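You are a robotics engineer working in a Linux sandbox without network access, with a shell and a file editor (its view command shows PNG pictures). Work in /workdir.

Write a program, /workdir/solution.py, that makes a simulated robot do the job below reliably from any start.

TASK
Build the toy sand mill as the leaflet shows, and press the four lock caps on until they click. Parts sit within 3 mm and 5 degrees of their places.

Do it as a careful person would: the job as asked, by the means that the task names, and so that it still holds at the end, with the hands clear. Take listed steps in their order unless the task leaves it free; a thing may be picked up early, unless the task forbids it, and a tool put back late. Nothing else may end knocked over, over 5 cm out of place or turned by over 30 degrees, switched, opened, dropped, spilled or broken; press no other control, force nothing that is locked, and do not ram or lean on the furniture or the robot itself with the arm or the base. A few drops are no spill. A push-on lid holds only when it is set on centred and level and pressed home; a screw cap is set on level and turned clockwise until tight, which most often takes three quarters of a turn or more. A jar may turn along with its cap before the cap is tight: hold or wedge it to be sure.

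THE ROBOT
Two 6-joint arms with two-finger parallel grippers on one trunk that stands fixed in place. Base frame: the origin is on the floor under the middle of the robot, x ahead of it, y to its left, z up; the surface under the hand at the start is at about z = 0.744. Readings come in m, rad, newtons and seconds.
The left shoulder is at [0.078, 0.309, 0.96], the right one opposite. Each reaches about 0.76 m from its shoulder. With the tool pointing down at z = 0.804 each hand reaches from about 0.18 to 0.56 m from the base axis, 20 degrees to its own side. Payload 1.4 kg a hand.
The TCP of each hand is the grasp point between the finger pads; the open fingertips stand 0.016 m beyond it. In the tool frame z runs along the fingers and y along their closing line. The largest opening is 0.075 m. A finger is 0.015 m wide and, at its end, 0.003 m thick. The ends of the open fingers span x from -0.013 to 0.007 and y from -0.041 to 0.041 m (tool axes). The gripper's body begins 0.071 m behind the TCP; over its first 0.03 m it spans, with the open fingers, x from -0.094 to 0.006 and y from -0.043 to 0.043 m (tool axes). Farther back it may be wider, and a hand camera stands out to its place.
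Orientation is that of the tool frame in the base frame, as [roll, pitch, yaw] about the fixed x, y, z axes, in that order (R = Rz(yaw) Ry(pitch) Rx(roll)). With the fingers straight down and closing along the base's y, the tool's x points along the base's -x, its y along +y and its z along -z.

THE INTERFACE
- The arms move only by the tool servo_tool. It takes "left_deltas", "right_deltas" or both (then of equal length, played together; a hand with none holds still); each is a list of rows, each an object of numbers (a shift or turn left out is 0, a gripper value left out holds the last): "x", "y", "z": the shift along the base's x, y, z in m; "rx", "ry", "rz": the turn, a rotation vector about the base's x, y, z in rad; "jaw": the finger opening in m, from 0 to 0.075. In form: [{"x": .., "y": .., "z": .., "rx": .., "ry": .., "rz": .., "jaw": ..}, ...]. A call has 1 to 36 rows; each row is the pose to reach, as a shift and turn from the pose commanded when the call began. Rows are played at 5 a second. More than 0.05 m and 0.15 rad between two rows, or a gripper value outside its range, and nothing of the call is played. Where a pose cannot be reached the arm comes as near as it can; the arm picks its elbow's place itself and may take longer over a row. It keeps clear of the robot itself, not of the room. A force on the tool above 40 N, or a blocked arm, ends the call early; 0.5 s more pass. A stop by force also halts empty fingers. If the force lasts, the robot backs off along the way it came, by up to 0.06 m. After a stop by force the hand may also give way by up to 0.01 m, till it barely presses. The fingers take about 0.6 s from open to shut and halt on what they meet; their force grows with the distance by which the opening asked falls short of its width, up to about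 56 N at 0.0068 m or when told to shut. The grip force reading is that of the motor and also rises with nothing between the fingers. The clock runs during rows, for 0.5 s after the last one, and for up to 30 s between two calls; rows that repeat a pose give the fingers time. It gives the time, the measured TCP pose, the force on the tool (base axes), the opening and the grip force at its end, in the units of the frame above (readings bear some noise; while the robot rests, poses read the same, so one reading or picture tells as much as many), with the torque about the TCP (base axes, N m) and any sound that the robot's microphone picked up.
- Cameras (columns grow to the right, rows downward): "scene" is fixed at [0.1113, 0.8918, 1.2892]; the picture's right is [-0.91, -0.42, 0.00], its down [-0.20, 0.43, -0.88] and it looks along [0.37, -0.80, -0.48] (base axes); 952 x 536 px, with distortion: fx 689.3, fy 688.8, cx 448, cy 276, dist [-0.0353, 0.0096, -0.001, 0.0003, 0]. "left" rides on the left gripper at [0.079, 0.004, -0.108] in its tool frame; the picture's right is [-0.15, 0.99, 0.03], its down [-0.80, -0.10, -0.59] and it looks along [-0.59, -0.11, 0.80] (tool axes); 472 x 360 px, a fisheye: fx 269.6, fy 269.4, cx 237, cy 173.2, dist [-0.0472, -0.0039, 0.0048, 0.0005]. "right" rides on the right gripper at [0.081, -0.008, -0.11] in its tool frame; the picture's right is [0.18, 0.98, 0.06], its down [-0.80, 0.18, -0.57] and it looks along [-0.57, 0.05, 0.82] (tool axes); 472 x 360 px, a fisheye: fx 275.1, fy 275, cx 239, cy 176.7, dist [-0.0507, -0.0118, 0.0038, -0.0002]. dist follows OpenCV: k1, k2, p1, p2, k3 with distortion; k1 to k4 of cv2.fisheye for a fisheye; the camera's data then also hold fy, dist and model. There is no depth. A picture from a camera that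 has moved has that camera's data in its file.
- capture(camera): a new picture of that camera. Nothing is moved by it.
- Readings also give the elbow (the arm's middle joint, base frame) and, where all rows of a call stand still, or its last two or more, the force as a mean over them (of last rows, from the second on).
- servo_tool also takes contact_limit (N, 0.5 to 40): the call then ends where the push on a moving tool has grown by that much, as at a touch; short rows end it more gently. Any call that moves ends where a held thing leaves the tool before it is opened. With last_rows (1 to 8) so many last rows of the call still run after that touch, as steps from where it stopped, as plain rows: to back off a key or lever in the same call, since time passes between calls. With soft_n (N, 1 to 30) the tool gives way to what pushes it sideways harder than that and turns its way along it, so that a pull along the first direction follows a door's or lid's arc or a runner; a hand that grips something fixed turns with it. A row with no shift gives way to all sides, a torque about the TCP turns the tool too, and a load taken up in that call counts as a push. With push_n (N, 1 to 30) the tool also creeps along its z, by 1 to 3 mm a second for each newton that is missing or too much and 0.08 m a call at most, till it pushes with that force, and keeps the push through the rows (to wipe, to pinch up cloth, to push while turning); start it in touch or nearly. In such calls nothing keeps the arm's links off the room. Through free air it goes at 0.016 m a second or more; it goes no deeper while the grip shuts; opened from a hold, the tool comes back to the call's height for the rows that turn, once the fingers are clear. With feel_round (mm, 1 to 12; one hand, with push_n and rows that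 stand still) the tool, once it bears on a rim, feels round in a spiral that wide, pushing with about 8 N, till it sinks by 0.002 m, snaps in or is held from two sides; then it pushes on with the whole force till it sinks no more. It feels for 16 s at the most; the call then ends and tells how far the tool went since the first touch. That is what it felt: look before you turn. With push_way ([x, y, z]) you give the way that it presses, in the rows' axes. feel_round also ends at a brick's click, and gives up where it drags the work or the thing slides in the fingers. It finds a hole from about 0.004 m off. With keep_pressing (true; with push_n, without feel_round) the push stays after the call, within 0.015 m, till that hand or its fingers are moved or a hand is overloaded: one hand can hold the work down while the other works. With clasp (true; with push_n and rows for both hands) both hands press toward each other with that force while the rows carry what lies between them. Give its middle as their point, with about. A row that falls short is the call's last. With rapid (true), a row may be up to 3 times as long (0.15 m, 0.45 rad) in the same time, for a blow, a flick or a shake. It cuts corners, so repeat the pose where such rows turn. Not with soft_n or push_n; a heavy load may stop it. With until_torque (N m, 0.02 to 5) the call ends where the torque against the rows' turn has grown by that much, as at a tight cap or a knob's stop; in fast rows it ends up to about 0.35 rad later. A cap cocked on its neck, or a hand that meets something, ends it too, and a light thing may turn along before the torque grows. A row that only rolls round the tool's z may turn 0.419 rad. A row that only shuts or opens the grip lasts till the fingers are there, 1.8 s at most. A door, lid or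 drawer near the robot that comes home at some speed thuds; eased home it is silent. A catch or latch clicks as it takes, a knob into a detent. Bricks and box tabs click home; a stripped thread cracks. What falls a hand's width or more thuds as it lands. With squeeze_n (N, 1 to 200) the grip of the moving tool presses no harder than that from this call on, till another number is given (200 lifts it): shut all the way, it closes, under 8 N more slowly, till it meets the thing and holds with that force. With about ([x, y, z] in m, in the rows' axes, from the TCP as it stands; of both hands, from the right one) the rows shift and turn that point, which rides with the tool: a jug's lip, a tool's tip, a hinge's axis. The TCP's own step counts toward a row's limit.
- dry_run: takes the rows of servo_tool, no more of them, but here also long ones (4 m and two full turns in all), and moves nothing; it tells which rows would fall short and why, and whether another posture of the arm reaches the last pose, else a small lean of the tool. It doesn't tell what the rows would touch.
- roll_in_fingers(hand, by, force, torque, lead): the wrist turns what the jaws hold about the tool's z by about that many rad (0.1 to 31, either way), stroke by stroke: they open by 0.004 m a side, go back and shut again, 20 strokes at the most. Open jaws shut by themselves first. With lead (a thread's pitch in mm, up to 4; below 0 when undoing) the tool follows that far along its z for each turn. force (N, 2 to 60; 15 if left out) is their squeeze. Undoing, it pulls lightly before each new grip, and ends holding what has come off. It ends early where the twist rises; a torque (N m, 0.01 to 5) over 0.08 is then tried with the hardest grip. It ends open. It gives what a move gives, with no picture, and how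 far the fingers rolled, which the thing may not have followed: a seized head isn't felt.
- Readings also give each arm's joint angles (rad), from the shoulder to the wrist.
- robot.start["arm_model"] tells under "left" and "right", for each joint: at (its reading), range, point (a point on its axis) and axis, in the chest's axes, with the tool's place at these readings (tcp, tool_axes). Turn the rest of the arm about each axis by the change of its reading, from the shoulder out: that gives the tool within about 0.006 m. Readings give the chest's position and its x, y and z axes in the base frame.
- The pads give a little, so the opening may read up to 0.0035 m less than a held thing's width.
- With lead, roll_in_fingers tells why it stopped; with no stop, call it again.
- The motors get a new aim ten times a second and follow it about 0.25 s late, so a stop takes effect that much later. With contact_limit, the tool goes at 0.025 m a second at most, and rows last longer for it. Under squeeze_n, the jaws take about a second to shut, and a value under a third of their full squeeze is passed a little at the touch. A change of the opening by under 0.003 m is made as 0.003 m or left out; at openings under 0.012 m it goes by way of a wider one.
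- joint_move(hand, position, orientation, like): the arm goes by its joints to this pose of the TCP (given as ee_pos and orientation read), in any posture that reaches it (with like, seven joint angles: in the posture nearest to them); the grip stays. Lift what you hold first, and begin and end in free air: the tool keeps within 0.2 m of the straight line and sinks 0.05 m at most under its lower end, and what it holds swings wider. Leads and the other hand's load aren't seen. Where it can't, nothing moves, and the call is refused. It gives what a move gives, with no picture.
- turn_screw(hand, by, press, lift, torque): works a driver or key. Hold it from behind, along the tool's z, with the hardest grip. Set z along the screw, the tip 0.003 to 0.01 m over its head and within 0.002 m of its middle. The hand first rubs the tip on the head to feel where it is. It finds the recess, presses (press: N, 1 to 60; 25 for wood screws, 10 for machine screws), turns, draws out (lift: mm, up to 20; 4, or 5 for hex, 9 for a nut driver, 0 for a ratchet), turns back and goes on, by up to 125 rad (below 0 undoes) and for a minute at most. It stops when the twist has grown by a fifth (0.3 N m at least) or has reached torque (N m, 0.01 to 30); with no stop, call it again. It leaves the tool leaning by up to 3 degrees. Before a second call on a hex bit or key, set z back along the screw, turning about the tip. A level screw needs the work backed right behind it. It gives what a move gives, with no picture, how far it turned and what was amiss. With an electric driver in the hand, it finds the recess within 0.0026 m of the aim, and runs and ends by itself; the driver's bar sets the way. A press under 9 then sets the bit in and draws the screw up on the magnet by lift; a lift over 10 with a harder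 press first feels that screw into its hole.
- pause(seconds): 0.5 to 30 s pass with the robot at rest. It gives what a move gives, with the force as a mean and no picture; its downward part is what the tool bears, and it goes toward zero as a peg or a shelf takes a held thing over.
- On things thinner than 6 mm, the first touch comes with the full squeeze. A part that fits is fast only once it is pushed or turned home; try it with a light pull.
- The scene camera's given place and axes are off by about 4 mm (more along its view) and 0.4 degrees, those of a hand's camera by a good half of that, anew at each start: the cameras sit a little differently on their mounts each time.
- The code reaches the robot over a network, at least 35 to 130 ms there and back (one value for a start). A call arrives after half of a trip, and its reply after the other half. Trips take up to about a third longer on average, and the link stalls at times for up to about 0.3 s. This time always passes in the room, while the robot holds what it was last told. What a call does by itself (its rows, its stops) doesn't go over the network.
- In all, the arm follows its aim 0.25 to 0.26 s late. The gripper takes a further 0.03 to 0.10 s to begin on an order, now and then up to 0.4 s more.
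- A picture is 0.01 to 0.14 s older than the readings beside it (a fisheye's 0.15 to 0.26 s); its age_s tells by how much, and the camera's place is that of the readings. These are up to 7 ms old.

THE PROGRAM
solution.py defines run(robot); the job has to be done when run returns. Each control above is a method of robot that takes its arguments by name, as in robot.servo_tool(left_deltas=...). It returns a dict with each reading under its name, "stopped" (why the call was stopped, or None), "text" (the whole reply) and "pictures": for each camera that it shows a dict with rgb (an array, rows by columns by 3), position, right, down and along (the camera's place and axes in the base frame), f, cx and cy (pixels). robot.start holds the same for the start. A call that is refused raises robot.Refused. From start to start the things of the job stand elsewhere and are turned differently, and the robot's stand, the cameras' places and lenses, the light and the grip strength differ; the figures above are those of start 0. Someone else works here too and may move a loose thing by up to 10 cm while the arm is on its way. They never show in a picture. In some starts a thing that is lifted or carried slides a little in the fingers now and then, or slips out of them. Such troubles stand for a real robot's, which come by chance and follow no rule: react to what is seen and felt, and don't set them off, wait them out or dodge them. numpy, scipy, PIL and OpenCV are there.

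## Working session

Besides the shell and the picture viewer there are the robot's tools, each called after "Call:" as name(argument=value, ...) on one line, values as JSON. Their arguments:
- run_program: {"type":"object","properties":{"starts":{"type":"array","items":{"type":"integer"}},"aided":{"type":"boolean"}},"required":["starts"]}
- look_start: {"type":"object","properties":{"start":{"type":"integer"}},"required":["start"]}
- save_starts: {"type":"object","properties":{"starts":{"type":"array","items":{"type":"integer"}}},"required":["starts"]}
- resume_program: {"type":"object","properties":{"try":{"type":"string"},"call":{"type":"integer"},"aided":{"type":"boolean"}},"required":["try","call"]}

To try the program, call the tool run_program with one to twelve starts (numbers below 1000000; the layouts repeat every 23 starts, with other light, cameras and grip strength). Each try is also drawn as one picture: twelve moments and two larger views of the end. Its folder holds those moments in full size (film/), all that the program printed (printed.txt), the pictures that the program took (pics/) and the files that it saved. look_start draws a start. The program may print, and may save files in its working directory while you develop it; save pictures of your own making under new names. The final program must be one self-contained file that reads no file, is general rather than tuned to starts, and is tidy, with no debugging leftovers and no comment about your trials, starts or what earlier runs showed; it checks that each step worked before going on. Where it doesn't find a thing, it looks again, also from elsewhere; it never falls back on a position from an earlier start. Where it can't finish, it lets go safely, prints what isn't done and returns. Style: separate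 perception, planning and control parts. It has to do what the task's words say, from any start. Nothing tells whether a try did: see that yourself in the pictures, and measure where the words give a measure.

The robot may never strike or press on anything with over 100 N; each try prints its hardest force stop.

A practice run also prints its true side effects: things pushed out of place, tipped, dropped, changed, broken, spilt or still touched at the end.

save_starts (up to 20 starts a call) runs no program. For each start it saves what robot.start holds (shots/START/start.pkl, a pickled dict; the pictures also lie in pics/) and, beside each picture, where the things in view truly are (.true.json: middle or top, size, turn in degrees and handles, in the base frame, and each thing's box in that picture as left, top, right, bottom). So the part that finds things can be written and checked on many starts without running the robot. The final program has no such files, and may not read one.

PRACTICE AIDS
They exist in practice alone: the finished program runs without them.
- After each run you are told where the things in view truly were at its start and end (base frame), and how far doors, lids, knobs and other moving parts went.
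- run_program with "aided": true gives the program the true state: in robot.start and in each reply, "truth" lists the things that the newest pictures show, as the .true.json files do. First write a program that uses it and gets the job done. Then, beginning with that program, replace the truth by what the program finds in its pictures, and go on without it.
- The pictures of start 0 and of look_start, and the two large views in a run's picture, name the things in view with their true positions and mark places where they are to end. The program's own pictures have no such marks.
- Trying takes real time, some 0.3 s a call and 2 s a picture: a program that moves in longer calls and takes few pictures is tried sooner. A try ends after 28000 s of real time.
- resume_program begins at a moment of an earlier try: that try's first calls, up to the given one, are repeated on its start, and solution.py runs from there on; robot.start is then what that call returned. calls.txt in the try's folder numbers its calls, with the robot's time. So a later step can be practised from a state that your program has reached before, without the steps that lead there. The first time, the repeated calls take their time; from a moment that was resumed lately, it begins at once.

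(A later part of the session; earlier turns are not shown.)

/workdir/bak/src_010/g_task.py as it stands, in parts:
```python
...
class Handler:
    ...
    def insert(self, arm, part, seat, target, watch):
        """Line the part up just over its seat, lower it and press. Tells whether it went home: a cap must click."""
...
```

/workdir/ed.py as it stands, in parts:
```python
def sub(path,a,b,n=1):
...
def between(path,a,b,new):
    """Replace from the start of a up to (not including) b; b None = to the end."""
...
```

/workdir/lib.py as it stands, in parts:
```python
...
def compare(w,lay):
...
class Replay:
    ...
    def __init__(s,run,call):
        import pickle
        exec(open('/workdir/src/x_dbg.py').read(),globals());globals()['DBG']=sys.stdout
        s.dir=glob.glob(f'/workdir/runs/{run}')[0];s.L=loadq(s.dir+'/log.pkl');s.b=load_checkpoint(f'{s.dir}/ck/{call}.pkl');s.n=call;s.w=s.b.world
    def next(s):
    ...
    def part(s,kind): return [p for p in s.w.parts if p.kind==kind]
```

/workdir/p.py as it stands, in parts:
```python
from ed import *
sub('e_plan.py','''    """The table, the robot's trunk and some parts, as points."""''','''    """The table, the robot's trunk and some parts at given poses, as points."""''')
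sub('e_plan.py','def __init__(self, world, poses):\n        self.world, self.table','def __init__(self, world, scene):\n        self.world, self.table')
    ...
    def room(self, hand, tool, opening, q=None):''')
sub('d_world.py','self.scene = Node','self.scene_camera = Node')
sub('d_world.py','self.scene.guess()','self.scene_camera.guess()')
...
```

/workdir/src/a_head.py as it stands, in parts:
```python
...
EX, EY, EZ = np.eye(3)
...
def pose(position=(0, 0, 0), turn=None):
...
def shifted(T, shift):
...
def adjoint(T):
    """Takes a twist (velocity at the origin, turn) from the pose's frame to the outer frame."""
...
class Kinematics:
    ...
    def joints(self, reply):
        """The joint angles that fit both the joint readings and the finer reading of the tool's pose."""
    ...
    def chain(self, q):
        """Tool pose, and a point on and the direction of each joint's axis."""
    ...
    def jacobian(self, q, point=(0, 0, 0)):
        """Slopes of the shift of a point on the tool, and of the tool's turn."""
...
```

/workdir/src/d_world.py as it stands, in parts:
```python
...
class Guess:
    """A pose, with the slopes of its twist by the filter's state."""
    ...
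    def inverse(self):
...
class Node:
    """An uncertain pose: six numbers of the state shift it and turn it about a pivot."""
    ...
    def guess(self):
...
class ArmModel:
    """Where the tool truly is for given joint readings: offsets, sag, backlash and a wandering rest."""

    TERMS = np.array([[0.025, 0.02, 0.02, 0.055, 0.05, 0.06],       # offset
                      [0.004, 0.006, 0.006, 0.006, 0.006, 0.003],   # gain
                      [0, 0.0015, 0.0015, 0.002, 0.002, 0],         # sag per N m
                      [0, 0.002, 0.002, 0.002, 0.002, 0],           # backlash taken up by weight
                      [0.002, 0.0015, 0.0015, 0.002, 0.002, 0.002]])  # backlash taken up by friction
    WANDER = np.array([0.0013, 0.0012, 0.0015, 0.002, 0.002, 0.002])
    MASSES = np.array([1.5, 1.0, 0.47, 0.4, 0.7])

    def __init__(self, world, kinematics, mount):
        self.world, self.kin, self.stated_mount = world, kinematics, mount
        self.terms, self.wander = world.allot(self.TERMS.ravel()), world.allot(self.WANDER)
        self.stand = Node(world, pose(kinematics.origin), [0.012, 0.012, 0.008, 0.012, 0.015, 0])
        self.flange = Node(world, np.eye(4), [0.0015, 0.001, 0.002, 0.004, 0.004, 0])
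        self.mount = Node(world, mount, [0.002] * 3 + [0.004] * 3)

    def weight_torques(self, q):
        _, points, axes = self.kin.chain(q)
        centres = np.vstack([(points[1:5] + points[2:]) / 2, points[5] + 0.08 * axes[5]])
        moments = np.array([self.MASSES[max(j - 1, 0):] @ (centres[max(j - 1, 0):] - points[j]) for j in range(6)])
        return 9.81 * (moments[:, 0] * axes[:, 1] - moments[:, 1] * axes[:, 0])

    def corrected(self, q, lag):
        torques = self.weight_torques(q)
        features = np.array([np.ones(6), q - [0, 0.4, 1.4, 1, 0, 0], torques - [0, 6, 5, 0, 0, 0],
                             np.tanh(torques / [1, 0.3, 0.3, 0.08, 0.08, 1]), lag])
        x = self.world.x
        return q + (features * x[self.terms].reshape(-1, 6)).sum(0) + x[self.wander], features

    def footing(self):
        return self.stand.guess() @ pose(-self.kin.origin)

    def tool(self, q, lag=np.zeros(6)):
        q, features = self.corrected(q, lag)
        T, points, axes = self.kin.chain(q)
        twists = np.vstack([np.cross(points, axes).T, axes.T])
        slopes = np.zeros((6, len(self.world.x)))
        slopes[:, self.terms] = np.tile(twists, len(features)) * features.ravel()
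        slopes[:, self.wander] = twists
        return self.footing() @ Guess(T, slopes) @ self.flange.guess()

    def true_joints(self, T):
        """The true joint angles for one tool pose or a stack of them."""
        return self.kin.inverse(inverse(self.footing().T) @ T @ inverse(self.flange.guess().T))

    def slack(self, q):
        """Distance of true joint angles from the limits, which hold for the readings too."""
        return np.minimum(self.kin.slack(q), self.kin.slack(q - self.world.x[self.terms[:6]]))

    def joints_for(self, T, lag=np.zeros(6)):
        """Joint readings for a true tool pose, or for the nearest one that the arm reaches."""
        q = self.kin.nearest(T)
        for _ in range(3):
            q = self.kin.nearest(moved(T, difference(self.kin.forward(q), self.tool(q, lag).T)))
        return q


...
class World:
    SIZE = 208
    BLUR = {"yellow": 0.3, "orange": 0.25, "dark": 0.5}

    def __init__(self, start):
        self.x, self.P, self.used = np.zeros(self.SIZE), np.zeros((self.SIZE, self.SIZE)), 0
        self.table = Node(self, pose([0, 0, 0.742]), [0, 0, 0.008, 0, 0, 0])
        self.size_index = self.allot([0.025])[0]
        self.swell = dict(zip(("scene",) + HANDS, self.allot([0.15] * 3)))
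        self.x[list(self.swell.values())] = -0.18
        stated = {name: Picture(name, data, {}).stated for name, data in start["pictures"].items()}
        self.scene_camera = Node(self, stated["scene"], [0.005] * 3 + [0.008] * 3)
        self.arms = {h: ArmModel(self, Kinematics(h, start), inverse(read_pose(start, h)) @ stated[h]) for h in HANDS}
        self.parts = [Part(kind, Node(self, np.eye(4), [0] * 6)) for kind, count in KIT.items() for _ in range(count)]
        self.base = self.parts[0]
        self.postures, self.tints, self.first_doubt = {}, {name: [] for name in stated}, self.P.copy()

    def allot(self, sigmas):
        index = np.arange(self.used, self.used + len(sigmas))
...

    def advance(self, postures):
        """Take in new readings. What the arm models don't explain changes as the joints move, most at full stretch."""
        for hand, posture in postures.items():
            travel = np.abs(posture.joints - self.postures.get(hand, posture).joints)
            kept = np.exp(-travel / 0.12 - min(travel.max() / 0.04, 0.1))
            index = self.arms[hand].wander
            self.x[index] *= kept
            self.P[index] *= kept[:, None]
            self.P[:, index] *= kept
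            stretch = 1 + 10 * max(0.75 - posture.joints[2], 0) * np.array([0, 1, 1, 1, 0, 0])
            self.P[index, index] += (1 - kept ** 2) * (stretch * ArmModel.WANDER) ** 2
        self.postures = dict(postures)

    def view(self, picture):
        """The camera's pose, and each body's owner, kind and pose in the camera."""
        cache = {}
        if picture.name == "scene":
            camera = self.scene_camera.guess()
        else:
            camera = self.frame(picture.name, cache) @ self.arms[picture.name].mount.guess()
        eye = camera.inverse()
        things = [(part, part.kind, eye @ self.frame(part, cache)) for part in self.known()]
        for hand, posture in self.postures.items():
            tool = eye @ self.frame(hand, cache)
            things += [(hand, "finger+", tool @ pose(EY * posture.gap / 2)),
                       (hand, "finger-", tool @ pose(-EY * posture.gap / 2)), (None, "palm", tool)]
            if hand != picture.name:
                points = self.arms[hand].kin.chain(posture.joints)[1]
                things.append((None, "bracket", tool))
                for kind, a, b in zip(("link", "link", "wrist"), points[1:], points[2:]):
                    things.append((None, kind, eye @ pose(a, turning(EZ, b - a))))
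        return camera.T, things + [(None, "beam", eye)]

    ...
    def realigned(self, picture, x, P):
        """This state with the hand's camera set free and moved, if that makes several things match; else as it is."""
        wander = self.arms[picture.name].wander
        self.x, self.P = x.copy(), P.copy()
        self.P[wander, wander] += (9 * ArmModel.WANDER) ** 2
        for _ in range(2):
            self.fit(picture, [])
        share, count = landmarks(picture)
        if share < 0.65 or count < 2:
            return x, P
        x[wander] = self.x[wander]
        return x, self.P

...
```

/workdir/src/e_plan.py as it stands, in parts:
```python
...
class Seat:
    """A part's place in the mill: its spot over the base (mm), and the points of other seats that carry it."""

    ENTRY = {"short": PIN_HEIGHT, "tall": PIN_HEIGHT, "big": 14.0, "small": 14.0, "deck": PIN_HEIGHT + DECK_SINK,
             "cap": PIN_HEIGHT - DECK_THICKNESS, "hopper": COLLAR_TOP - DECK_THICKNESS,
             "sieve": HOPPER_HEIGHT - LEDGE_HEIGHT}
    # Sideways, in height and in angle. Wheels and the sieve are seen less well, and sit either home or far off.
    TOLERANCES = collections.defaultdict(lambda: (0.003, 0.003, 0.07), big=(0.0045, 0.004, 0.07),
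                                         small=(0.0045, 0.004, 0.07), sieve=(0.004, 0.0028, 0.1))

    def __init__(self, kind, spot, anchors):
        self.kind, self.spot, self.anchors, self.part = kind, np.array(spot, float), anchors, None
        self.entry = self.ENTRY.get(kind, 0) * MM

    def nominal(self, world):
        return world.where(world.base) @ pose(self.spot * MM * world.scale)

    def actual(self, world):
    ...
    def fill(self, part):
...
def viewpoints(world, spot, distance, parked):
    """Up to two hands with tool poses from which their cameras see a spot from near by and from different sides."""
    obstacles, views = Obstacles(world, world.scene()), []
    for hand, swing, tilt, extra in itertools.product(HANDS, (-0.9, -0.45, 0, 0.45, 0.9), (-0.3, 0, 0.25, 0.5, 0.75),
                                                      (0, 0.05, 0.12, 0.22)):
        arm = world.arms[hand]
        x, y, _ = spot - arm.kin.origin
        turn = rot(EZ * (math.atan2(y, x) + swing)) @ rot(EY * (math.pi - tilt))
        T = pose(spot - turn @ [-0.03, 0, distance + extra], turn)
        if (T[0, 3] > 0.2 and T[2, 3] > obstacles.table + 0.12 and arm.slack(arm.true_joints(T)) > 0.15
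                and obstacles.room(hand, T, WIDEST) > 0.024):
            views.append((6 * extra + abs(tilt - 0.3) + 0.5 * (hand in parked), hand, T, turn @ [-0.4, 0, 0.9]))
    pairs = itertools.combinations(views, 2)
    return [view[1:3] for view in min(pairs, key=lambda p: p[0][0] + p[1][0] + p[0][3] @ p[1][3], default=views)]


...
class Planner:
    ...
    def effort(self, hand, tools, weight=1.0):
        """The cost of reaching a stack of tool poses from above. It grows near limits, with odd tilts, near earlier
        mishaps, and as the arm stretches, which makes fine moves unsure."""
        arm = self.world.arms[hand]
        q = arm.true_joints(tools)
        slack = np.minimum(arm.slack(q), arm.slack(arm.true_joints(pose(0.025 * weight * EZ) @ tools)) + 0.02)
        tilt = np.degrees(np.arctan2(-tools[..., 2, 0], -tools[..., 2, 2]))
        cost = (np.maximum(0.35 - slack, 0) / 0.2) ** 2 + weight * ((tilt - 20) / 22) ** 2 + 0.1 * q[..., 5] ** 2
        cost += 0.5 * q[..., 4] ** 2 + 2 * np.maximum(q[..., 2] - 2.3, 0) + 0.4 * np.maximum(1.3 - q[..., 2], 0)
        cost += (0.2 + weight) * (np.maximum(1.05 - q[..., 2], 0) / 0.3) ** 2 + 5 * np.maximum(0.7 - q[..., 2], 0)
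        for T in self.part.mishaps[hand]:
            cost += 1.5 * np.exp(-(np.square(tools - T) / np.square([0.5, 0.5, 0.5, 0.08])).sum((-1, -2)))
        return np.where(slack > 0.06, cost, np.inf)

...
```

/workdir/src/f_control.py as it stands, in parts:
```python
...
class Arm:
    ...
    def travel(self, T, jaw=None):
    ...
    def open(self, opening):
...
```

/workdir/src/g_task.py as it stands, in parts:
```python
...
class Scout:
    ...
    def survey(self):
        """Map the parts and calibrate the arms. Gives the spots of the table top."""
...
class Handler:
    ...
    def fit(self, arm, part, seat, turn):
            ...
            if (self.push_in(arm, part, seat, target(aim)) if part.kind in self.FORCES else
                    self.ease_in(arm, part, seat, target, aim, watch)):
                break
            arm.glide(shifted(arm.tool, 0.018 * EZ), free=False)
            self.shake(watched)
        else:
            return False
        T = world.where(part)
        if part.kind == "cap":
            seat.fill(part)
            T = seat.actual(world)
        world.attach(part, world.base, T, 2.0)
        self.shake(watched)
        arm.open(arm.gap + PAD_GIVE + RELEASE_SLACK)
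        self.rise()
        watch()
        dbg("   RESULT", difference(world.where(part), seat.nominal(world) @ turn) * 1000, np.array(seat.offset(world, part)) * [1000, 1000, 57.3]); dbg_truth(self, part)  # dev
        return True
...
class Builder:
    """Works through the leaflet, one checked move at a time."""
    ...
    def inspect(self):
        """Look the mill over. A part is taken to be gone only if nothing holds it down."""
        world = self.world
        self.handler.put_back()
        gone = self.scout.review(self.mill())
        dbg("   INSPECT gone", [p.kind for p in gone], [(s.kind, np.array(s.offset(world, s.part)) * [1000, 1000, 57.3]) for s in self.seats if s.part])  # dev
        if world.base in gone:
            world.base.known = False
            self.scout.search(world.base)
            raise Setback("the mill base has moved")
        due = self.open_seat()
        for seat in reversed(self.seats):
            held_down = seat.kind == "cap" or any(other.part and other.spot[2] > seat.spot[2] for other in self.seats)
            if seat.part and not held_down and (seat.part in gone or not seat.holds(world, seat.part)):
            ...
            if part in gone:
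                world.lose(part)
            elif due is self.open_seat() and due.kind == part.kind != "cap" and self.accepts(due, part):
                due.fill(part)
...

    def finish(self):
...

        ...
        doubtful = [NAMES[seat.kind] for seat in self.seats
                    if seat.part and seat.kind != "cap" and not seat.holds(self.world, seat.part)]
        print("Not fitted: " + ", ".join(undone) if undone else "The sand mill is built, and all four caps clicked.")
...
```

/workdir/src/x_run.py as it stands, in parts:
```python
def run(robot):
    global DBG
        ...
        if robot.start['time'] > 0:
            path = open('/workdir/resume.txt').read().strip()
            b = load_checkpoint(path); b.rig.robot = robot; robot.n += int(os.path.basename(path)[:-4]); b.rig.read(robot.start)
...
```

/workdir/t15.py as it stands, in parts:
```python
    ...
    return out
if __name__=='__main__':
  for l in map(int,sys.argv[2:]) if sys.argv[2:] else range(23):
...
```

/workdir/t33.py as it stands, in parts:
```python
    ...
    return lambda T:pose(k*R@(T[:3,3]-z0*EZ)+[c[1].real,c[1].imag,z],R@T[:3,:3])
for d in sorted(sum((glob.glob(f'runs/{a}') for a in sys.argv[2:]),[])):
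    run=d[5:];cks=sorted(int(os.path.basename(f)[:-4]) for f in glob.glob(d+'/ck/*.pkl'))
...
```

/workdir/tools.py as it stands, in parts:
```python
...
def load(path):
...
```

```bash
cd /workdir && cat > /tmp/e.py <<'EOF'
import sys; sys.path.insert(0,'/workdir')
from ed import *
sub('d_world.py','''    """Where the tool truly is for given joint readings: offsets, sag, backlash and a wandering rest."""''',
'''    """Where the tool truly is for given joint readings: offsets, sag and backlash in the joints, a shift of the tool
    as far as the joints allow it, and a wandering rest in both."""''')
sub('d_world.py','''    WANDER = np.array([0.0013, 0.0012, 0.0015, 0.002, 0.002, 0.002])
''','''    WANDER = np.array([0.0013, 0.0012, 0.0015, 0.002, 0.002, 0.002, 0.0002, 0.0002, 0.0001])
    ASTRAY = np.array([0.01] * 6 + [0.007, 0.007, 0.004])
''')
between('d_world.py','    def __init__(self, world, kinematics, mount):','    def weight_torques','''    def __init__(self, world, kinematics, mount):
        self.world, self.kin = world, kinematics
        self.terms, self.wander = world.allot(self.TERMS.ravel()), world.allot(self.WANDER)
        self.shift = world.allot([0.04, 0.02, 0.02])
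        self.stand = Node(world, pose(kinematics.origin), [0.003, 0.003, 0.003, 0.012, 0.015, 0])
        self.flange = Node(world, np.eye(4), [0.0015, 0.001, 0.002, 0.004, 0.004, 0])
        self.mount = Node(world, mount, [0.002] * 3 + [0.004] * 3)

    def anchor(self, q):
        """Take in that with these readings the fingertips are within some millimetres of where they are read."""
        tool, P = self.tool(q), self.world.P
        slopes = adjoint(pose(-tool.T[:3, 3]))[:3] @ tool.slopes
        P -= P @ slopes.T @ np.linalg.solve(slopes @ P @ slopes.T + 0.007 ** 2 * np.eye(3), slopes @ P)

    def drift(self, q, travel):
        """What the model doesn't explain changes as the joints travel, and is largest at full stretch."""
        kept = np.exp(-np.r_[travel, [travel[2]] * 3] / 0.12 - min(travel.max() / 0.04, 0.1))
        size = self.WANDER * np.r_[np.ones(6), [1 + 35 * max(0.85 - q[2], 0)] * 3]
        x, P = self.world.x, self.world.P
        x[self.wander] *= kept
        P[self.wander] *= kept[:, None]
        P[:, self.wander] *= kept
        P[self.wander, self.wander] += (1 - kept ** 2) * size ** 2

''')
between('d_world.py','    def corrected(self, q, lag):','    def joints_for','''    def corrected(self, q, lag):
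        """The true joint angles, and their slopes by the state."""
        torques, J = self.weight_torques(q), self.kin.jacobian(q)
        features = np.r_[np.ones(6), q - [0, 0.4, 1.4, 1, 0, 0], torques - [0, 6, 5, 0, 0, 0],
                         np.tanh(torques / [1, 0.3, 0.3, 0.08, 0.08, 1]), lag]
        slopes = np.zeros((6, len(self.world.x)))
        slopes[:, self.terms], slopes[:, self.wander[:6]] = np.tile(np.eye(6), len(self.TERMS)) * features, np.eye(6)
        slopes[:, self.shift] = np.linalg.solve(J.T @ J + 0.028 ** 2 * np.eye(6), J[:3].T)
        return q + slopes @ self.world.x, slopes

    def footing(self):
        return self.stand.guess() @ pose(-self.kin.origin)

    def tool(self, q, lag=np.zeros(6)):
        q, slopes = self.corrected(q, lag)
        T, points, axes = self.kin.chain(q)
        slopes = np.vstack([np.cross(points, axes).T, axes.T]) @ slopes
        slopes[:3, self.wander[6:]] = np.eye(3)
        return self.footing() @ Guess(shifted(T, self.world.x[self.wander[6:]]), slopes) @ self.flange.guess()

    def true_joints(self, T):
        """The true joint angles for one tool pose or a stack of them."""
        return self.kin.inverse(inverse(self.footing().T) @ T @ inverse(self.flange.guess().T))

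    def slack(self, T):
        """Distance from the joints' limits, which hold for the readings too, at a tool pose or a stack of them."""
        read = self.true_joints(pose(-self.world.x[self.shift]) @ T) - self.world.x[self.terms[:6]]
        return np.minimum(self.kin.slack(self.true_joints(T)), self.kin.slack(read))

''')
sub('d_world.py','    SIZE = 208','    SIZE = 220')
between('d_world.py','    def advance(self, postures):','    def view(self','''    def advance(self, postures):
        """Take in new readings."""
        for hand, posture in postures.items():
            self.arms[hand].drift(posture.joints, np.abs(posture.joints - self.postures.get(hand, posture).joints))
        self.postures = dict(postures)

''')
sub('d_world.py','''        self.base = self.parts[0]
''','''        self.base = self.parts[0]
        for arm in self.arms.values():
            arm.anchor(arm.kin.joints(start))
''')
sub('d_world.py','(9 * ArmModel.WANDER) ** 2','ArmModel.ASTRAY ** 2')
sub('d_world.py','[[0.025, 0.02, 0.02, 0.055, 0.05, 0.06],       # offset','[[0.025, 0.015, 0.015, 0.06, 0.05, 0.06],      # offset')
sub('e_plan.py','arm.slack(arm.true_joints(T)) > 0.15','arm.slack(T) > 0.15')
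sub('e_plan.py','np.minimum(arm.slack(q), arm.slack(arm.true_joints(pose(0.025 * weight * EZ) @ tools)) + 0.02)','np.minimum(arm.slack(tools), arm.slack(pose(0.025 * weight * EZ) @ tools) + 0.02)')
# sieve
sub('g_task.py','''        if part.kind == "cap":
            seat.fill(part)''','''        if part.kind in Seat.BY_FEEL:
            seat.fill(part)''')
sub('g_task.py','due.kind == part.kind != "cap" and','due.kind == part.kind not in Seat.BY_FEEL and')
sub('g_task.py','if seat.part and seat.kind != "cap" and not seat.holds','if seat.part and seat.kind not in Seat.BY_FEEL and not seat.holds')
sub('e_plan.py','''                                         small=(0.0045, 0.004, 0.07), sieve=(0.004, 0.0028, 0.1))
''','''                                         small=(0.0045, 0.004, 0.07), sieve=(0.0045, 0.004, 0.1))
    # Whether these are home is told by the hand that fits them, better than by pictures.
    BY_FEEL = ("cap", "sieve")
''')
EOF
python3 /tmp/e.py && ./mk.sh src/x_dbg.py src/x_run.py && grep -n stated_mount src/*.py; cat > t40.py <<'EOF'
from lib import *
import lib
# replays the survey of logged runs
class Fake:
    Refused=KeyError
    def __init__(s,path): s.f=open(path,'rb');s.start=s.get('start')
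    def get(s,name):
        n,kw,o=pickle.load(s.f);assert n==name,(n,name)
        o['pictures']={c:dict(p,rgb=cv2.imdecode(p['rgb'],1)) for c,p in o['pictures'].items()};return o
    def __getattr__(s,name): return lambda **kw:s.get(name)
lib.dbg=lib.dbg_picture=lambda *a:None
np.set_printoptions(precision=0,suppress=True,linewidth=220)
if __name__=='__main__':
  for d in sorted(sum((glob.glob(f'runs/{a}') for a in sys.argv[1:]),[])):
    b=Builder(Fake(d+'/log.pkl'));t=time.time();b.scout.survey();w=b.world
    print(d[5:],'%.0fs'%(time.time()-t),w.used,compare(w,int(d.split('start')[1])),*[str(w.x[np.r_[a.terms[3],a.shift,a.stand.index[:3]]]*1000).replace('.','') for a in w.arms.values()],flush=True)
EOF
python3 t40.py '010*' > /tmp/a.txt 2>&1 & python3 t40.py '011*' > /tmp/b.txt 2>&1; wait; cat /tmp/a.txt /tmp/b.txt; cat t15.py t29.py
```

```text
010_start1 7s 220 missing [] dz 1.2 ds -0.0049 gauge 1.4mm 1.0017 worst 0.6 mm (hopper) yaw 1.8 [48 13 -1 -2  0  0 -0] [-15  -3  -3  -3  -0  -0  -0]
010_start11 12s 220 missing [] dz 3.7 ds -0.0042 gauge 5.6mm 1.0051 worst 1.5 mm (hopper) yaw 0.7 [39 14 -7 -1  0 -1  0] [61 20  3 -3  0 -0 -0]
010_start16 13s 220 missing [] dz 0.7 ds 0.0009 gauge 11.5mm 0.9972 worst 1.0 mm (hopper) yaw 0.8 [111  38   5  -0   1   1   0] [-55  -5  -2   2  -0  -0   0]
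010_start17 8s 220 missing [] dz -2.2 ds 0.0057 gauge 8.4mm 0.9921 worst 0.9 mm (hopper) yaw 0.4 [57 19  6 -1  0  1 -0] [-9  3 -3 -0 -0  0  0]
010_start19 6s 220 missing [] dz -0.9 ds 0.0071 gauge 4.0mm 0.9967 worst 0.8 mm (cap) yaw 0.5 [-22  -5  -4  -1  -0  -0  -0] [-48  -9  -6  -2  -0  -0  -0]
010_start2 8s 220 missing [] dz 1.7 ds -0.0042 gauge 1.8mm 1.0047 worst 0.6 mm (cap) yaw 1.2 [49 11 -3 -5  0  0  0] [49 12  2 -2  0  0  0]
010_start5 8s 220 missing [] dz -0.5 ds 0.0053 gauge 3.9mm 0.9971 worst 0.5 mm (short) yaw 0.8 [33 11  3 -1  0  0 -0] [-39  -7  -4  -2  -0  -0  -0]
010_start8 6s 220 missing [] dz 1.2 ds 0.0034 gauge 4.4mm 0.9984 worst 0.9 mm (sieve) yaw 1.1 [48  6 -3 -3  0 -0  0] [41  6  2 -1  0 -0  0]
011_start12 6s 220 missing [] dz 0.3 ds 0.0065 gauge 3.0mm 0.9947 worst 1.1 mm (hopper) yaw 1.2 [-6 -1  2  2  0  0  0] [-28  -9  -2   1  -0   0   0]
011_start13 9s 220 missing [] dz -2.5 ds 0.0044 gauge 3.3mm 0.9987 worst 1.4 mm (hopper) yaw 0.6 [ 7 -3 -4 -6  0 -0 -0] [-15  -7  -5  -2  -0  -0   0]
011_start14 7s 220 missing [] dz -2.9 ds 0.0023 gauge 4.7mm 0.9962 worst 0.9 mm (cap) yaw 1.2 [17  7  2 -7  0  0 -0] [34  9 -1 -6  0 -0 -0]
011_start15 10s 220 missing [] dz 4.4 ds -0.0061 gauge 2.2mm 1.0073 worst 0.8 mm (hopper) yaw 0.5 [-47 -12   1  -0  -0  -0   0] [-23  -6  -2  -1  -0  -0  -0]
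011_start18 7s 220 missing [] dz 0.9 ds -0.0001 gauge 1.2mm 0.9997 worst 0.7 mm (cap) yaw 0.6 [37  8 -0 -1  0  0  0] [-11  -4  -5  -1  -0  -0  -0]
011_start20 7s 220 missing [] dz 1.6 ds 0.0043 gauge 5.5mm 0.9987 worst 0.7 mm (sieve) yaw 0.4 [-15  -3   4   2  -0   0   0] [14  6  0 -1  0  0  0]
011_start21 10s 220 missing [] dz -2.8 ds 0.0039 gauge 0.8mm 0.9978 worst 0.7 mm (cap) yaw 0.9 [ 1 -1  0 -2  0  0  0] [-22  -4   1  -1  -0   0  -0]
011_start22 9s 220 missing [] dz 4.1 ds -0.0075 gauge 6.1mm 1.0054 worst 0.8 mm (big) yaw 0.4 [ 8 -2  4 -2  0  0 -0] [94 21  8 -5  0  0 -0]
from lib import *
def mkworld(l,dx=0,dy=0):
    st=pickle.load(open(f'shots/0/start.pkl','rb'));w=World(st)
    w.advance({h:Posture(w.arms[h].kin.joints(st),np.zeros(6),0.075,False) for h in HANDS})
    parts,z,s=truth_parts(LAY[l]);w.x[w.size_index]=s-1;w.x[w.table.index[2]]=z-0.742
    for k,T in parts: w.lay([p for p in w.parts if p.kind==k and not p.known][0],shifted(T,[dx,dy,0]))
    P=np.array([w.where(p)[:2,3] for p in w.parts]);lo,hi=P.min(0)-0.05,P.max(0)+0.03
    g=np.array(list(itertools.product(np.arange(lo[0],hi[0],0.03),np.arange(lo[1],hi[1],0.03))))
    return w,np.c_[g,np.minimum(g-lo,hi-g).min(1)]
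def desc(m,T):
    tl=lambda t:round(np.degrees(np.arctan2(-t[2,0],-t[2,2])));a,b=tl(T@m.hold.T),tl(m.goal@m.hold.seated)
    return '%s:%s%d%s%s%s(%.0f)'%(m.part.kind[:2],m.hand[0].upper(),a,'/%d'%b if abs(a-b)>5 else '','p%d'%m.hold.cost if m.hold.cost else '',{'fit':'','relay':'>','slide':'~'}[m.action],m.cost)
def simulate(w,spots,upto=None):
    seats=leaflet(w.base);F=Foreman(w,seats,spots);out=[]
    for seat in seats:
        for k in range(14):
            m=F.next_move(seat,False)
            if m is None: out.append(seat.kind+':NONE');break
            out.append(desc(m,w.where(m.part)))
            if m.action=='fit': break
            g=m.goal
            if m.action=='relay' and g[2,2]>0.45 and m.part.kind in ROUND: g=pose(g[:3,3])
            w.lay(m.part,g)
        p=m.part if m and m.action=='fit' else [p for p in F.loose() if p.kind==seat.kind][0]
        w.attach(p,w.base,seat.nominal(w));p.built=True;seat.part=p
    return out
if __name__=='__main__':
  for l in map(int,sys.argv[2:]) if sys.argv[2:] else range(23):
    w,spots=mkworld(l,float(sys.argv[1]));t=time.time();out=simulate(w,spots)
    print(l,'%.0fs'%(time.time()-t),' '.join(out),flush=True)
from t15 import *
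import t15
def desc(m,T):
    w=W[0];e=lambda t:w.arms[m.hand].true_joints(t)[2]
    tl=lambda t:round(np.degrees(np.arctan2(-t[2,0],-t[2,2])));a=tl(T@m.hold.T)
    S.append((m.action=='fit',e(T@m.hold.T),e(m.goal@m.hold.seated),a))
    ee=min(S[-1][1:3])
    return '%s%s%d%s%s'%(m.part.kind[:2],m.hand[0].upper(),a,{'fit':'','relay':'>','slide':'~'}[m.action],'(%.1f,%.1f)'%S[-1][1:3] if ee<0.85 else '')
t15.desc=desc;S=[]
for l in range(23):
    w,spots=mkworld(l,0);W=[w];out=simulate(w,spots)
    if sys.argv[1:]: print(l,' '.join(o for o in out if '(' in o or '~' in o or 'NONE' in o),flush=True)
S=np.array(S);f=S[:,0]>0
print('moves',len(S),'fit elbows',np.histogram(S[f,2],[0,.5,.6,.7,.8,.9,1,4])[0],'pick',np.histogram(S[:,1],[0,.5,.6,.7,.8,.9,1,4])[0],'fit tilts',np.histogram(S[f,3],[-50,25,35,42,48,53,58,90])[0])
```

```bash
cd /workdir; (python3 t29.py 1 > /tmp/t29.txt 2>&1 &) ; echo ok
```

```text
ok
```

Call:
run_program(starts=[22,16,13,12,40,18], aided=true)

```text
start 22: the program ran to its end; ended at 700 s after 370 calls; force stops 0; side effects: none; picture: runs/012_start22/film.png
truly, at the start (base frame, m): mill base middle [0.335, 0.112, 0.744], turned 173.0 degrees; short side frame middle [0.471, 0.276, 0.766], turned 97.0 degrees; short side frame middle [0.403, 0.438, 0.766], turned 80.0 degrees; big paddle wheel middle [0.545, -0.393, 0.766], turned -11.0 degrees; tall side frame middle [0.393, 0.274, 0.781], turned -92.0 degrees; tall side frame middle [0.538, 0.035, 0.781], turned 51.0 degrees; small paddle wheel middle [0.518, 0.468, 0.757], turned -112.0 degrees; top deck middle [0.567, -0.195, 0.742], turned -11.0 degrees; sand hopper middle [0.416, -0.145, 0.759], turned 92.0 degrees; hopper sieve middle [0.333, -0.431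, 0.743], turned 48.0 degrees; lock cap middle [0.501, -0.272, 0.74], turned 17.0 degrees; lock cap middle [0.31, -0.154, 0.74], turned 102.0 degrees; lock cap middle [0.322, -0.054, 0.74], turned 156.0 degrees; lock cap middle [0.306, 0.01, 0.74], turned 135.0 degrees
truly, at the end (base frame, m): mill base middle [0.334, 0.112, 0.744], turned 173.0 degrees; short side frame middle [0.33, 0.077, 0.778], turned 173.0 degrees; short side frame middle [0.338, 0.147, 0.778], turned -7.0 degrees; big paddle wheel middle [0.334, 0.112, 0.785], turned -6.0 degrees; tall side frame middle [0.33, 0.077, 0.849], turned -7.0 degrees; tall side frame middle [0.338, 0.147, 0.849], turned -6.0 degrees; small paddle wheel middle [0.334, 0.112, 0.852], turned 174.0 degrees; top deck middle [0.334, 0.112, 0.894], turned -6.0 degrees; sand hopper middle [0.334, 0.112, 0.917], turned 127.0 degrees; hopper sieve middle [0.334, 0.112, 0.949], turned -144.0 degrees; lock cap middle [0.299, 0.151, 0.898], turned 65.0 degrees; lock cap middle [0.377, 0.142, 0.898], turned 140.0 degrees; lock cap middle [0.292, 0.082, 0.898], turned 99.0 degrees; lock cap middle [0.369, 0.072, 0.898], turned 151.0 degrees
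The sand mill is built, and all four caps clicked.

start 16: the program ran to its end; ended at 1050 s after 591 calls; force stops 0; side effects: none; picture: runs/012_start16/film.png
truly, at the start (base frame, m): mill base middle [0.59, -0.016, 0.743], turned -114.0 degrees; short side frame middle [0.439, 0.279, 0.764], turned 5.0 degrees; short side frame middle [0.473, 0.179, 0.764], turned 105.0 degrees; big paddle wheel middle [0.421, -0.126, 0.764], turned 122.0 degrees; tall side frame middle [0.558, 0.363, 0.778], turned 5.0 degrees; tall side frame middle [0.536, 0.202, 0.778], turned -75.0 degrees; small paddle wheel middle [0.443, 0.387, 0.755], turned 113.0 degrees; top deck middle [0.786, -0.198, 0.741], turned 108.0 degrees; sand hopper middle [0.627, -0.297, 0.757], turned 162.0 degrees; hopper sieve middle [0.381, -0.312, 0.742], turned 173.0 degrees; lock cap middle [0.47, -0.193, 0.739], turned -55.0 degrees; lock cap middle [0.622, -0.181, 0.739], turned 30.0 degrees; lock cap middle [0.447, -0.265, 0.739], turned 43.0 degrees; lock cap middle [0.563, -0.337, 0.739], turned -135.0 degrees
truly, at the end (base frame, m): mill base middle [0.557, -0.029, 0.743], turned -131.0 degrees; short side frame middle [0.583, -0.051, 0.775], turned 49.0 degrees; short side frame middle [0.531, -0.007, 0.775], turned 49.0 degrees; big paddle wheel middle [0.558, -0.029, 0.782], turned -131.0 degrees; tall side frame middle [0.582, -0.051, 0.844], turned -131.0 degrees; tall side frame middle [0.532, -0.007, 0.844], turned -130.0 degrees; small paddle wheel middle [0.556, -0.029, 0.846], turned -131.0 degrees; top deck middle [0.557, -0.029, 0.887], turned 49.0 degrees; sand hopper middle [0.557, -0.029, 0.909], turned -174.0 degrees; hopper sieve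 middle [0.558, -0.03, 0.94], turned -91.0 degrees; lock cap middle [0.607, -0.023, 0.89], turned -54.0 degrees; lock cap middle [0.507, -0.036, 0.89], turned 54.0 degrees; lock cap middle [0.558, -0.08, 0.89], turned 68.0 degrees; lock cap middle [0.556, 0.021, 0.89], turned -93.0 degrees
Setback: stopped in row 9 (right hand): the held thing left the tool; the commanded pose is now the measured one
Setback: the sand hopper doesn't seem to sit right
The sand mill is built, and all four caps clicked.

start 13: the program ran to its end; ended at 630 s after 395 calls; force stops 0; side effects: none; picture: runs/012_start13/film.png
truly, at the start (base frame, m): mill base middle [0.497, 0.311, 0.761], turned -174.0 degrees; short side frame middle [0.336, 0.638, 0.783], turned 11.0 degrees; short side frame middle [0.347, 0.741, 0.783], turned 144.0 degrees; big paddle wheel middle [0.513, -0.019, 0.782], turned 112.0 degrees; tall side frame middle [0.46, 0.465, 0.797], turned -103.0 degrees; tall side frame middle [0.564, 0.501, 0.797], turned -91.0 degrees; small paddle wheel middle [0.313, 0.161, 0.773], turned -15.0 degrees; top deck middle [0.502, 0.143, 0.759], turned 2.0 degrees; sand hopper middle [0.309, 0.353, 0.775], turned -163.0 degrees; hopper sieve middle [0.315, -0.033, 0.76], turned -140.0 degrees; lock cap middle [0.264, -0.156, 0.756], turned 153.0 degrees; lock cap middle [0.34, 0.261, 0.756], turned 12.0 degrees; lock cap middle [0.265, 0.085, 0.756], turned -75.0 degrees; lock cap middle [0.213, 0.102, 0.756], turned -137.0 degrees
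truly, at the end (base frame, m): mill base middle [0.498, 0.311, 0.761], turned -174.0 degrees; short side frame middle [0.494, 0.345, 0.794], turned 6.0 degrees; short side frame middle [0.502, 0.277, 0.794], turned 6.0 degrees; big paddle wheel middle [0.498, 0.312, 0.8], turned -173.0 degrees; tall side frame middle [0.494, 0.345, 0.863], turned -174.0 degrees; tall side frame middle [0.502, 0.276, 0.863], turned -174.0 degrees; small paddle wheel middle [0.499, 0.31, 0.866], turned 7.0 degrees; top deck middle [0.498, 0.311, 0.907], turned 6.0 degrees; sand hopper middle [0.499, 0.311, 0.93], turned -99.0 degrees; hopper sieve middle [0.498, 0.311, 0.962], turned -107.0 degrees; lock cap middle [0.532, 0.349, 0.911], turned -124.0 degrees; lock cap middle [0.464, 0.272, 0.911], turned -23.0 degrees; lock cap middle [0.54, 0.281, 0.911], turned 19.0 degrees; lock cap middle [0.456, 0.34, 0.911], turned 7.0 degrees
The sand mill is built, and all four caps clicked.

start 12: the program ran to its end; ended at 781 s after 481 calls; force stops 0; side effects: none; picture: runs/012_start12/film.png
truly, at the start (base frame, m): mill base middle [0.381, 0.071, 0.752], turned -166.0 degrees; short side frame middle [0.597, 0.304, 0.775], turned -84.0 degrees; short side frame middle [0.441, 0.301, 0.775], turned 90.0 degrees; big paddle wheel middle [0.603, -0.207, 0.774], turned 140.0 degrees; tall side frame middle [0.54, 0.222, 0.79], turned -169.0 degrees; tall side frame middle [0.543, 0.386, 0.79], turned 108.0 degrees; small paddle wheel middle [0.3, -0.165, 0.765], turned 34.0 degrees; top deck middle [0.429, -0.097, 0.75], turned -178.0 degrees; sand hopper middle [0.351, 0.354, 0.767], turned -125.0 degrees; hopper sieve middle [0.395, -0.276, 0.751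], turned -85.0 degrees; lock cap middle [0.445, -0.219, 0.748], turned 146.0 degrees; lock cap middle [0.241, -0.241, 0.748], turned -35.0 degrees; lock cap middle [0.303, -0.245, 0.748], turned 133.0 degrees; lock cap middle [0.55, 0.013, 0.748], turned 34.0 degrees
truly, at the end (base frame, m): mill base middle [0.386, 0.072, 0.752], turned -167.0 degrees; short side frame middle [0.394, 0.037, 0.787], turned -167.0 degrees; short side frame middle [0.378, 0.107, 0.787], turned 13.0 degrees; big paddle wheel middle [0.386, 0.071, 0.793], turned -167.0 degrees; tall side frame middle [0.378, 0.107, 0.859], turned -167.0 degrees; tall side frame middle [0.394, 0.037, 0.859], turned -167.0 degrees; small paddle wheel middle [0.386, 0.073, 0.862], turned 13.0 degrees; top deck middle [0.386, 0.072, 0.905], turned -167.0 degrees; sand hopper middle [0.386, 0.072, 0.928], turned -155.0 degrees; hopper sieve middle [0.386, 0.072, 0.961], turned 16.0 degrees; lock cap middle [0.432, 0.046, 0.908], turned 169.0 degrees; lock cap middle [0.416, 0.116, 0.908], turned 57.0 degrees; lock cap middle [0.339, 0.098, 0.908], turned -95.0 degrees; lock cap middle [0.355, 0.028, 0.908], turned 13.0 degrees
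Setback: the big paddle wheel isn't where it was
The sand mill is built, and all four caps clicked.

start 40: the program ran to its end; ended at 993 s after 520 calls; force stops 0; side effects: none; picture: runs/012_start40/film.png
truly, at the start (base frame, m): mill base middle [0.476, 0.057, 0.761], turned -162.0 degrees; short side frame middle [0.65, 0.143, 0.782], turned -3.0 degrees; short side frame middle [0.632, 0.206, 0.782], turned 12.0 degrees; big paddle wheel middle [0.476, -0.134, 0.782], turned 117.0 degrees; tall side frame middle [0.441, 0.264, 0.796], turned -118.0 degrees; tall side frame middle [0.623, 0.317, 0.796], turned -48.0 degrees; small paddle wheel middle [0.544, 0.447, 0.773], turned -26.0 degrees; top deck middle [0.666, 0.009, 0.759], turned -43.0 degrees; sand hopper middle [0.649, -0.235, 0.775], turned 5.0 degrees; hopper sieve middle [0.4, -0.371, 0.76], turned -68.0 degrees; lock cap middle [0.371, -0.245, 0.756], turned 31.0 degrees; lock cap middle [0.456, -0.229, 0.756], turned 177.0 degrees; lock cap middle [0.529, -0.391, 0.756], turned 65.0 degrees; lock cap middle [0.759, -0.116, 0.756], turned 163.0 degrees
truly, at the end (base frame, m): mill base middle [0.475, 0.058, 0.761], turned -162.0 degrees; short side frame middle [0.486, 0.026, 0.793], turned 18.0 degrees; short side frame middle [0.464, 0.09, 0.793], turned 19.0 degrees; big paddle wheel middle [0.476, 0.057, 0.8], turned -161.0 degrees; tall side frame middle [0.465, 0.09, 0.862], turned -161.0 degrees; tall side frame middle [0.486, 0.026, 0.862], turned -162.0 degrees; small paddle wheel middle [0.476, 0.057, 0.865], turned 19.0 degrees; top deck middle [0.475, 0.058, 0.905], turned 19.0 degrees; sand hopper middle [0.649, -0.235, 0.775], turned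 5.0 degrees; hopper sieve middle [0.4, -0.371, 0.76], turned -68.0 degrees; lock cap middle [0.5, 0.102, 0.909], turned 74.0 degrees; lock cap middle [0.45, 0.014, 0.909], turned -169.0 degrees; lock cap middle [0.522, 0.038, 0.909], turned 91.0 degrees; lock cap middle [0.768, -0.114, 0.756], turned 161.0 degrees
Setback: the lock cap isn't where it was
Setback: the lock cap isn't where it was
Setback: the lock cap isn't where it was
Setback: the lock cap isn't where it was
Setback: the lock cap isn't where it was
Setback: the lock cap isn't where it was
Setback: the lock cap isn't where it was
Setback: the lock cap isn't where it was
Setback: no way is seen to fit a lock cap
Setback: no way is seen to fit a lock cap
Setback: no way is seen to fit a lock cap
Setback: no way is seen to fit a lock cap
Setback: no way is seen to fit a lock cap
Setback: no way is seen to fit a lock cap
Setback: no way is seen to fit a lock cap
Setback: no way is seen to fit a lock cap
Setback: no way is seen to fit a lock cap
Setback: no way is seen to fit a lock cap
Not fitted: lock cap, sand hopper, hopper sieve

start 18: the program ran to its end; ended at 836 s after 450 calls; force stops 0; side effects: none; picture: runs/012_start18/film.png
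truly, at the start (base frame, m): mill base middle [0.535, 0.067, 0.748], turned -53.0 degrees; short side frame middle [0.63, 0.296, 0.77], turned 103.0 degrees; short side frame middle [0.491, 0.278, 0.77], turned -112.0 degrees; big paddle wheel middle [0.428, 0.394, 0.77], turned 106.0 degrees; tall side frame middle [0.711, 0.344, 0.784], turned -89.0 degrees; tall side frame middle [0.342, 0.245, 0.784], turned 108.0 degrees; small paddle wheel middle [0.654, -0.259, 0.761], turned -43.0 degrees; top deck middle [0.504, -0.165, 0.747], turned 169.0 degrees; sand hopper middle [0.352, -0.17, 0.762], turned 149.0 degrees; hopper sieve middle [0.518, -0.324, 0.747], turned 90.0 degrees; lock cap middle [0.398, -0.249, 0.744], turned -148.0 degrees; lock cap middle [0.63, -0.135, 0.744], turned 16.0 degrees; lock cap middle [0.302, 0.087, 0.744], turned 73.0 degrees; lock cap middle [0.398, 0.171, 0.744], turned 110.0 degrees
truly, at the end (base frame, m): mill base middle [0.536, 0.066, 0.748], turned -53.0 degrees; short side frame middle [0.563, 0.086, 0.781], turned 128.0 degrees; short side frame middle [0.51, 0.045, 0.781], turned 127.0 degrees; big paddle wheel middle [0.537, 0.066, 0.787], turned 127.0 degrees; tall side frame middle [0.563, 0.086, 0.849], turned -52.0 degrees; tall side frame middle [0.51, 0.045, 0.849], turned 127.0 degrees; small paddle wheel middle [0.537, 0.066, 0.852], turned 127.0 degrees; top deck middle [0.537, 0.066, 0.893], turned 128.0 degrees; sand hopper middle [0.537, 0.066, 0.915], turned -177.0 degrees; hopper sieve middle [0.536, 0.067, 0.946], turned 134.0 degrees; lock cap middle [0.54, 0.116, 0.896], turned -111.0 degrees; lock cap middle [0.487, 0.075, 0.896], turned 33.0 degrees; lock cap middle [0.586, 0.057, 0.896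], turned 140.0 degrees; lock cap middle [0.533, 0.015, 0.896], turned 57.0 degrees
The sand mill is built, and all four caps clicked.
```

```bash
cd /workdir; cat /tmp/t29.txt; python3 att.py 012; grep -n -E "^MOVE|SETBACK|slid|examined" runs/012_start40/dbg.txt | cut -c1-170 | head -30
```

```text
0 shL20(0.8,1.6) biR38(0.8,1.2)
1 biR50>(0.8,1.9) hoR50(0.8,1.7)
2 shL30(0.8,1.1)
3 
4 deL38(0.8,1.6)
5 smL30(2.2,0.8)
6 
7 shL30(0.7,2.1) taL20(0.8,1.8)
8 biR50>(0.8,1.5)
9 smL20(0.7,1.0)
10 shL30(0.8,1.3) taL20(0.8,1.0) taL20(0.7,0.8) hoR30(2.3,0.8)
11 shR68>(0.6,2.2) biR60>(0.7,2.1)
12 shL20(0.7,2.2)
13 
14 deL45(0.8,1.8)
15 caL45(0.8,1.6) hoR45(0.8,1.4)
16 baR30~ deR0~(0.8,1.3) deR50>(0.7,1.4)
17 caR0~ biR20(1.4,0.8) deR50(0.8,1.4) caR50(0.8,1.4)
18 smR38>(0.8,2.2)
19 taL20(0.7,1.5)
20 caR38(0.8,1.8)
21 
22 
moves 334 fit elbows [  0   0   0   0   7  24 268] pick [  0   1   4   9  19  20 281] fit tilts [151  94  39  11   4   0   0]
12 shL20 shL20 biR30! biR30 taL20:3 taL20 smR20 deR20 caL30:2 caR30 caR30 caR20 hoL20 siR30 DONE [] [] END wall 913 cpu 53
13 shL20 shL20 biL30 taL20 taL20 smL10 deL20 caL30 caL20 caL10 caL0 hoL21 siL20 DONE [] [] END wall 759 cpu 50
16 baR30~ deR0~ caR30> deR0~ shL30 shL20> shR38 biR30 taL30 taL20> taR30 smL20> smR30> smR30 deR50> deR38! deR38 caR30 caR30 caR45 caR38 hoR38! siR38 DONE [] [] END wall 1157 cpu 102
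18 shL20 shL30 biL20 taL20 taL45 smR38> smL20 deR38:2 caL30 caL38 caR20> caL30:2 caR38 hoL30 siR45 DONE [] [] END wall 870 cpu 62
22 shL20 shL10 biR20:2 taL20 taL20 smL20 deR20 caL20 caL20 caR30 caR38 hoR30 siR30 DONE [] [] END wall 754 cpu 56
40 caR0~! caR0~! caR0~! caR0~! caR0~! caR0~! caR0~! caR0~! shL30 shL38 biR30 taL20 taL30 smL20 deR50 caL38 caR30 caR38!!!!!!!!!! NOT DONE ['lock cap', 'sand hopper', 'hopper sieve'] [] END wall 965 cpu 105
15:MOVE cap right tilt 0 width 0 slide cost 1.8 [ 766.7 -119.3  746. ] -> [ 718.2 -131.7  746. ] call 24 wall 69 cpu 13
26:SETBACK the lock cap isn't where it was
31:   examined cap [ 710.  -135.1  746.7] True [ 766.1 -119.7  747. ] 1.0
32:MOVE cap right tilt 0 width 0 slide cost 3.6 [ 766.1 -119.7  747. ] -> [ 717.7 -132.1  747. ] call 45 wall 119 cpu 19
43:SETBACK the lock cap isn't where it was
48:   examined cap [ 708.6 -134.7  747.1] True [ 770.6 -118.9  747.3] 1.0
49:MOVE cap right tilt 0 width 0 slide cost 6.3 [ 770.6 -118.9  747.3] -> [ 722.1 -131.2  747.3] call 64 wall 155 cpu 24
60:SETBACK the lock cap isn't where it was
65:   examined cap [ 712.5 -132.3  747.4] True [ 772.2 -118.2  747.6] 1.0
66:MOVE cap right tilt 0 width 0 slide cost 8.1 [ 772.2 -118.2  747.6] -> [ 723.7 -130.6  747.6] call 84 wall 190 cpu 30
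77:SETBACK the lock cap isn't where it was
82:   examined cap [ 714.2 -133.4  747.7] True [ 772.4 -118.   747.9] 1.0
83:MOVE cap right tilt 0 width 0 slide cost 9.8 [ 772.4 -118.   747.9] -> [ 724.  -130.4  747.9] call 104 wall 224 cpu 35
92:SETBACK the lock cap isn't where it was
97:   examined cap [ 715.6 -134.9  747.9] True [ 772.4 -118.1  748. ] 1.0
98:MOVE cap right tilt 0 width 0 slide cost 11.5 [ 772.4 -118.1  748. ] -> [ 723.9 -130.5  748. ] call 122 wall 254 cpu 40
109:SETBACK the lock cap isn't where it was
114:   examined cap [ 715.6 -134.1  748.1] True [ 773.  -118.1  748.3] 1.0
115:MOVE cap right tilt 0 width 0 slide cost 14.0 [ 773.  -118.1  748.3] -> [ 724.5 -130.5  748.3] call 141 wall 285 cpu 46
125:SETBACK the lock cap isn't where it was
130:   examined cap [ 715.2 -134.4  748.4] True [ 773.3 -118.2  748.6] 1.0
131:MOVE cap right tilt 0 width 0 slide cost 16.5 [ 773.3 -118.2  748.6] -> [ 724.9 -130.6  748.6] call 160 wall 317 cpu 51
142:SETBACK the lock cap isn't where it was
147:   examined cap [ 714.9 -134.5  748.6] True [ 773.5 -118.1  748.8] 1.0
148:MOVE short left tilt 30 width 9 fit cost 0.8 [640.4 203.4 748.8] -> [473.3  87.1 759.9] call 180 wall 347 cpu 57
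172:MOVE short left tilt 38 width 9 fit cost 1.3 [656.8 139.4 748.9] -> [492.3  23.2 760.1] call 206 wall 391 cpu 59
193:MOVE big right tilt 30 width 32 fit cost 2.0 [ 480.9 -136.1  782. ] -> [481.2  55.1 800.5] call 228 wall 426 cpu 62
214:MOVE tall left tilt 20 width 9 fit cost 0.3 [448.6 261.2 749.2] -> [471.2  87.2 815.1] call 253 wall 471 cpu 64
237:MOVE tall left tilt 30 width 18 fit cost 3.4 [630.5 312.4 749.4] -> [492.7  23.4 814.9] call 279 wall 520 cpu 67
270:MOVE small left tilt 20 width 32 fit cost 1.4 [552.7 441.6 774.6] -> [482.1  55.3 865.1] call 313 wall 571 cpu 70
```

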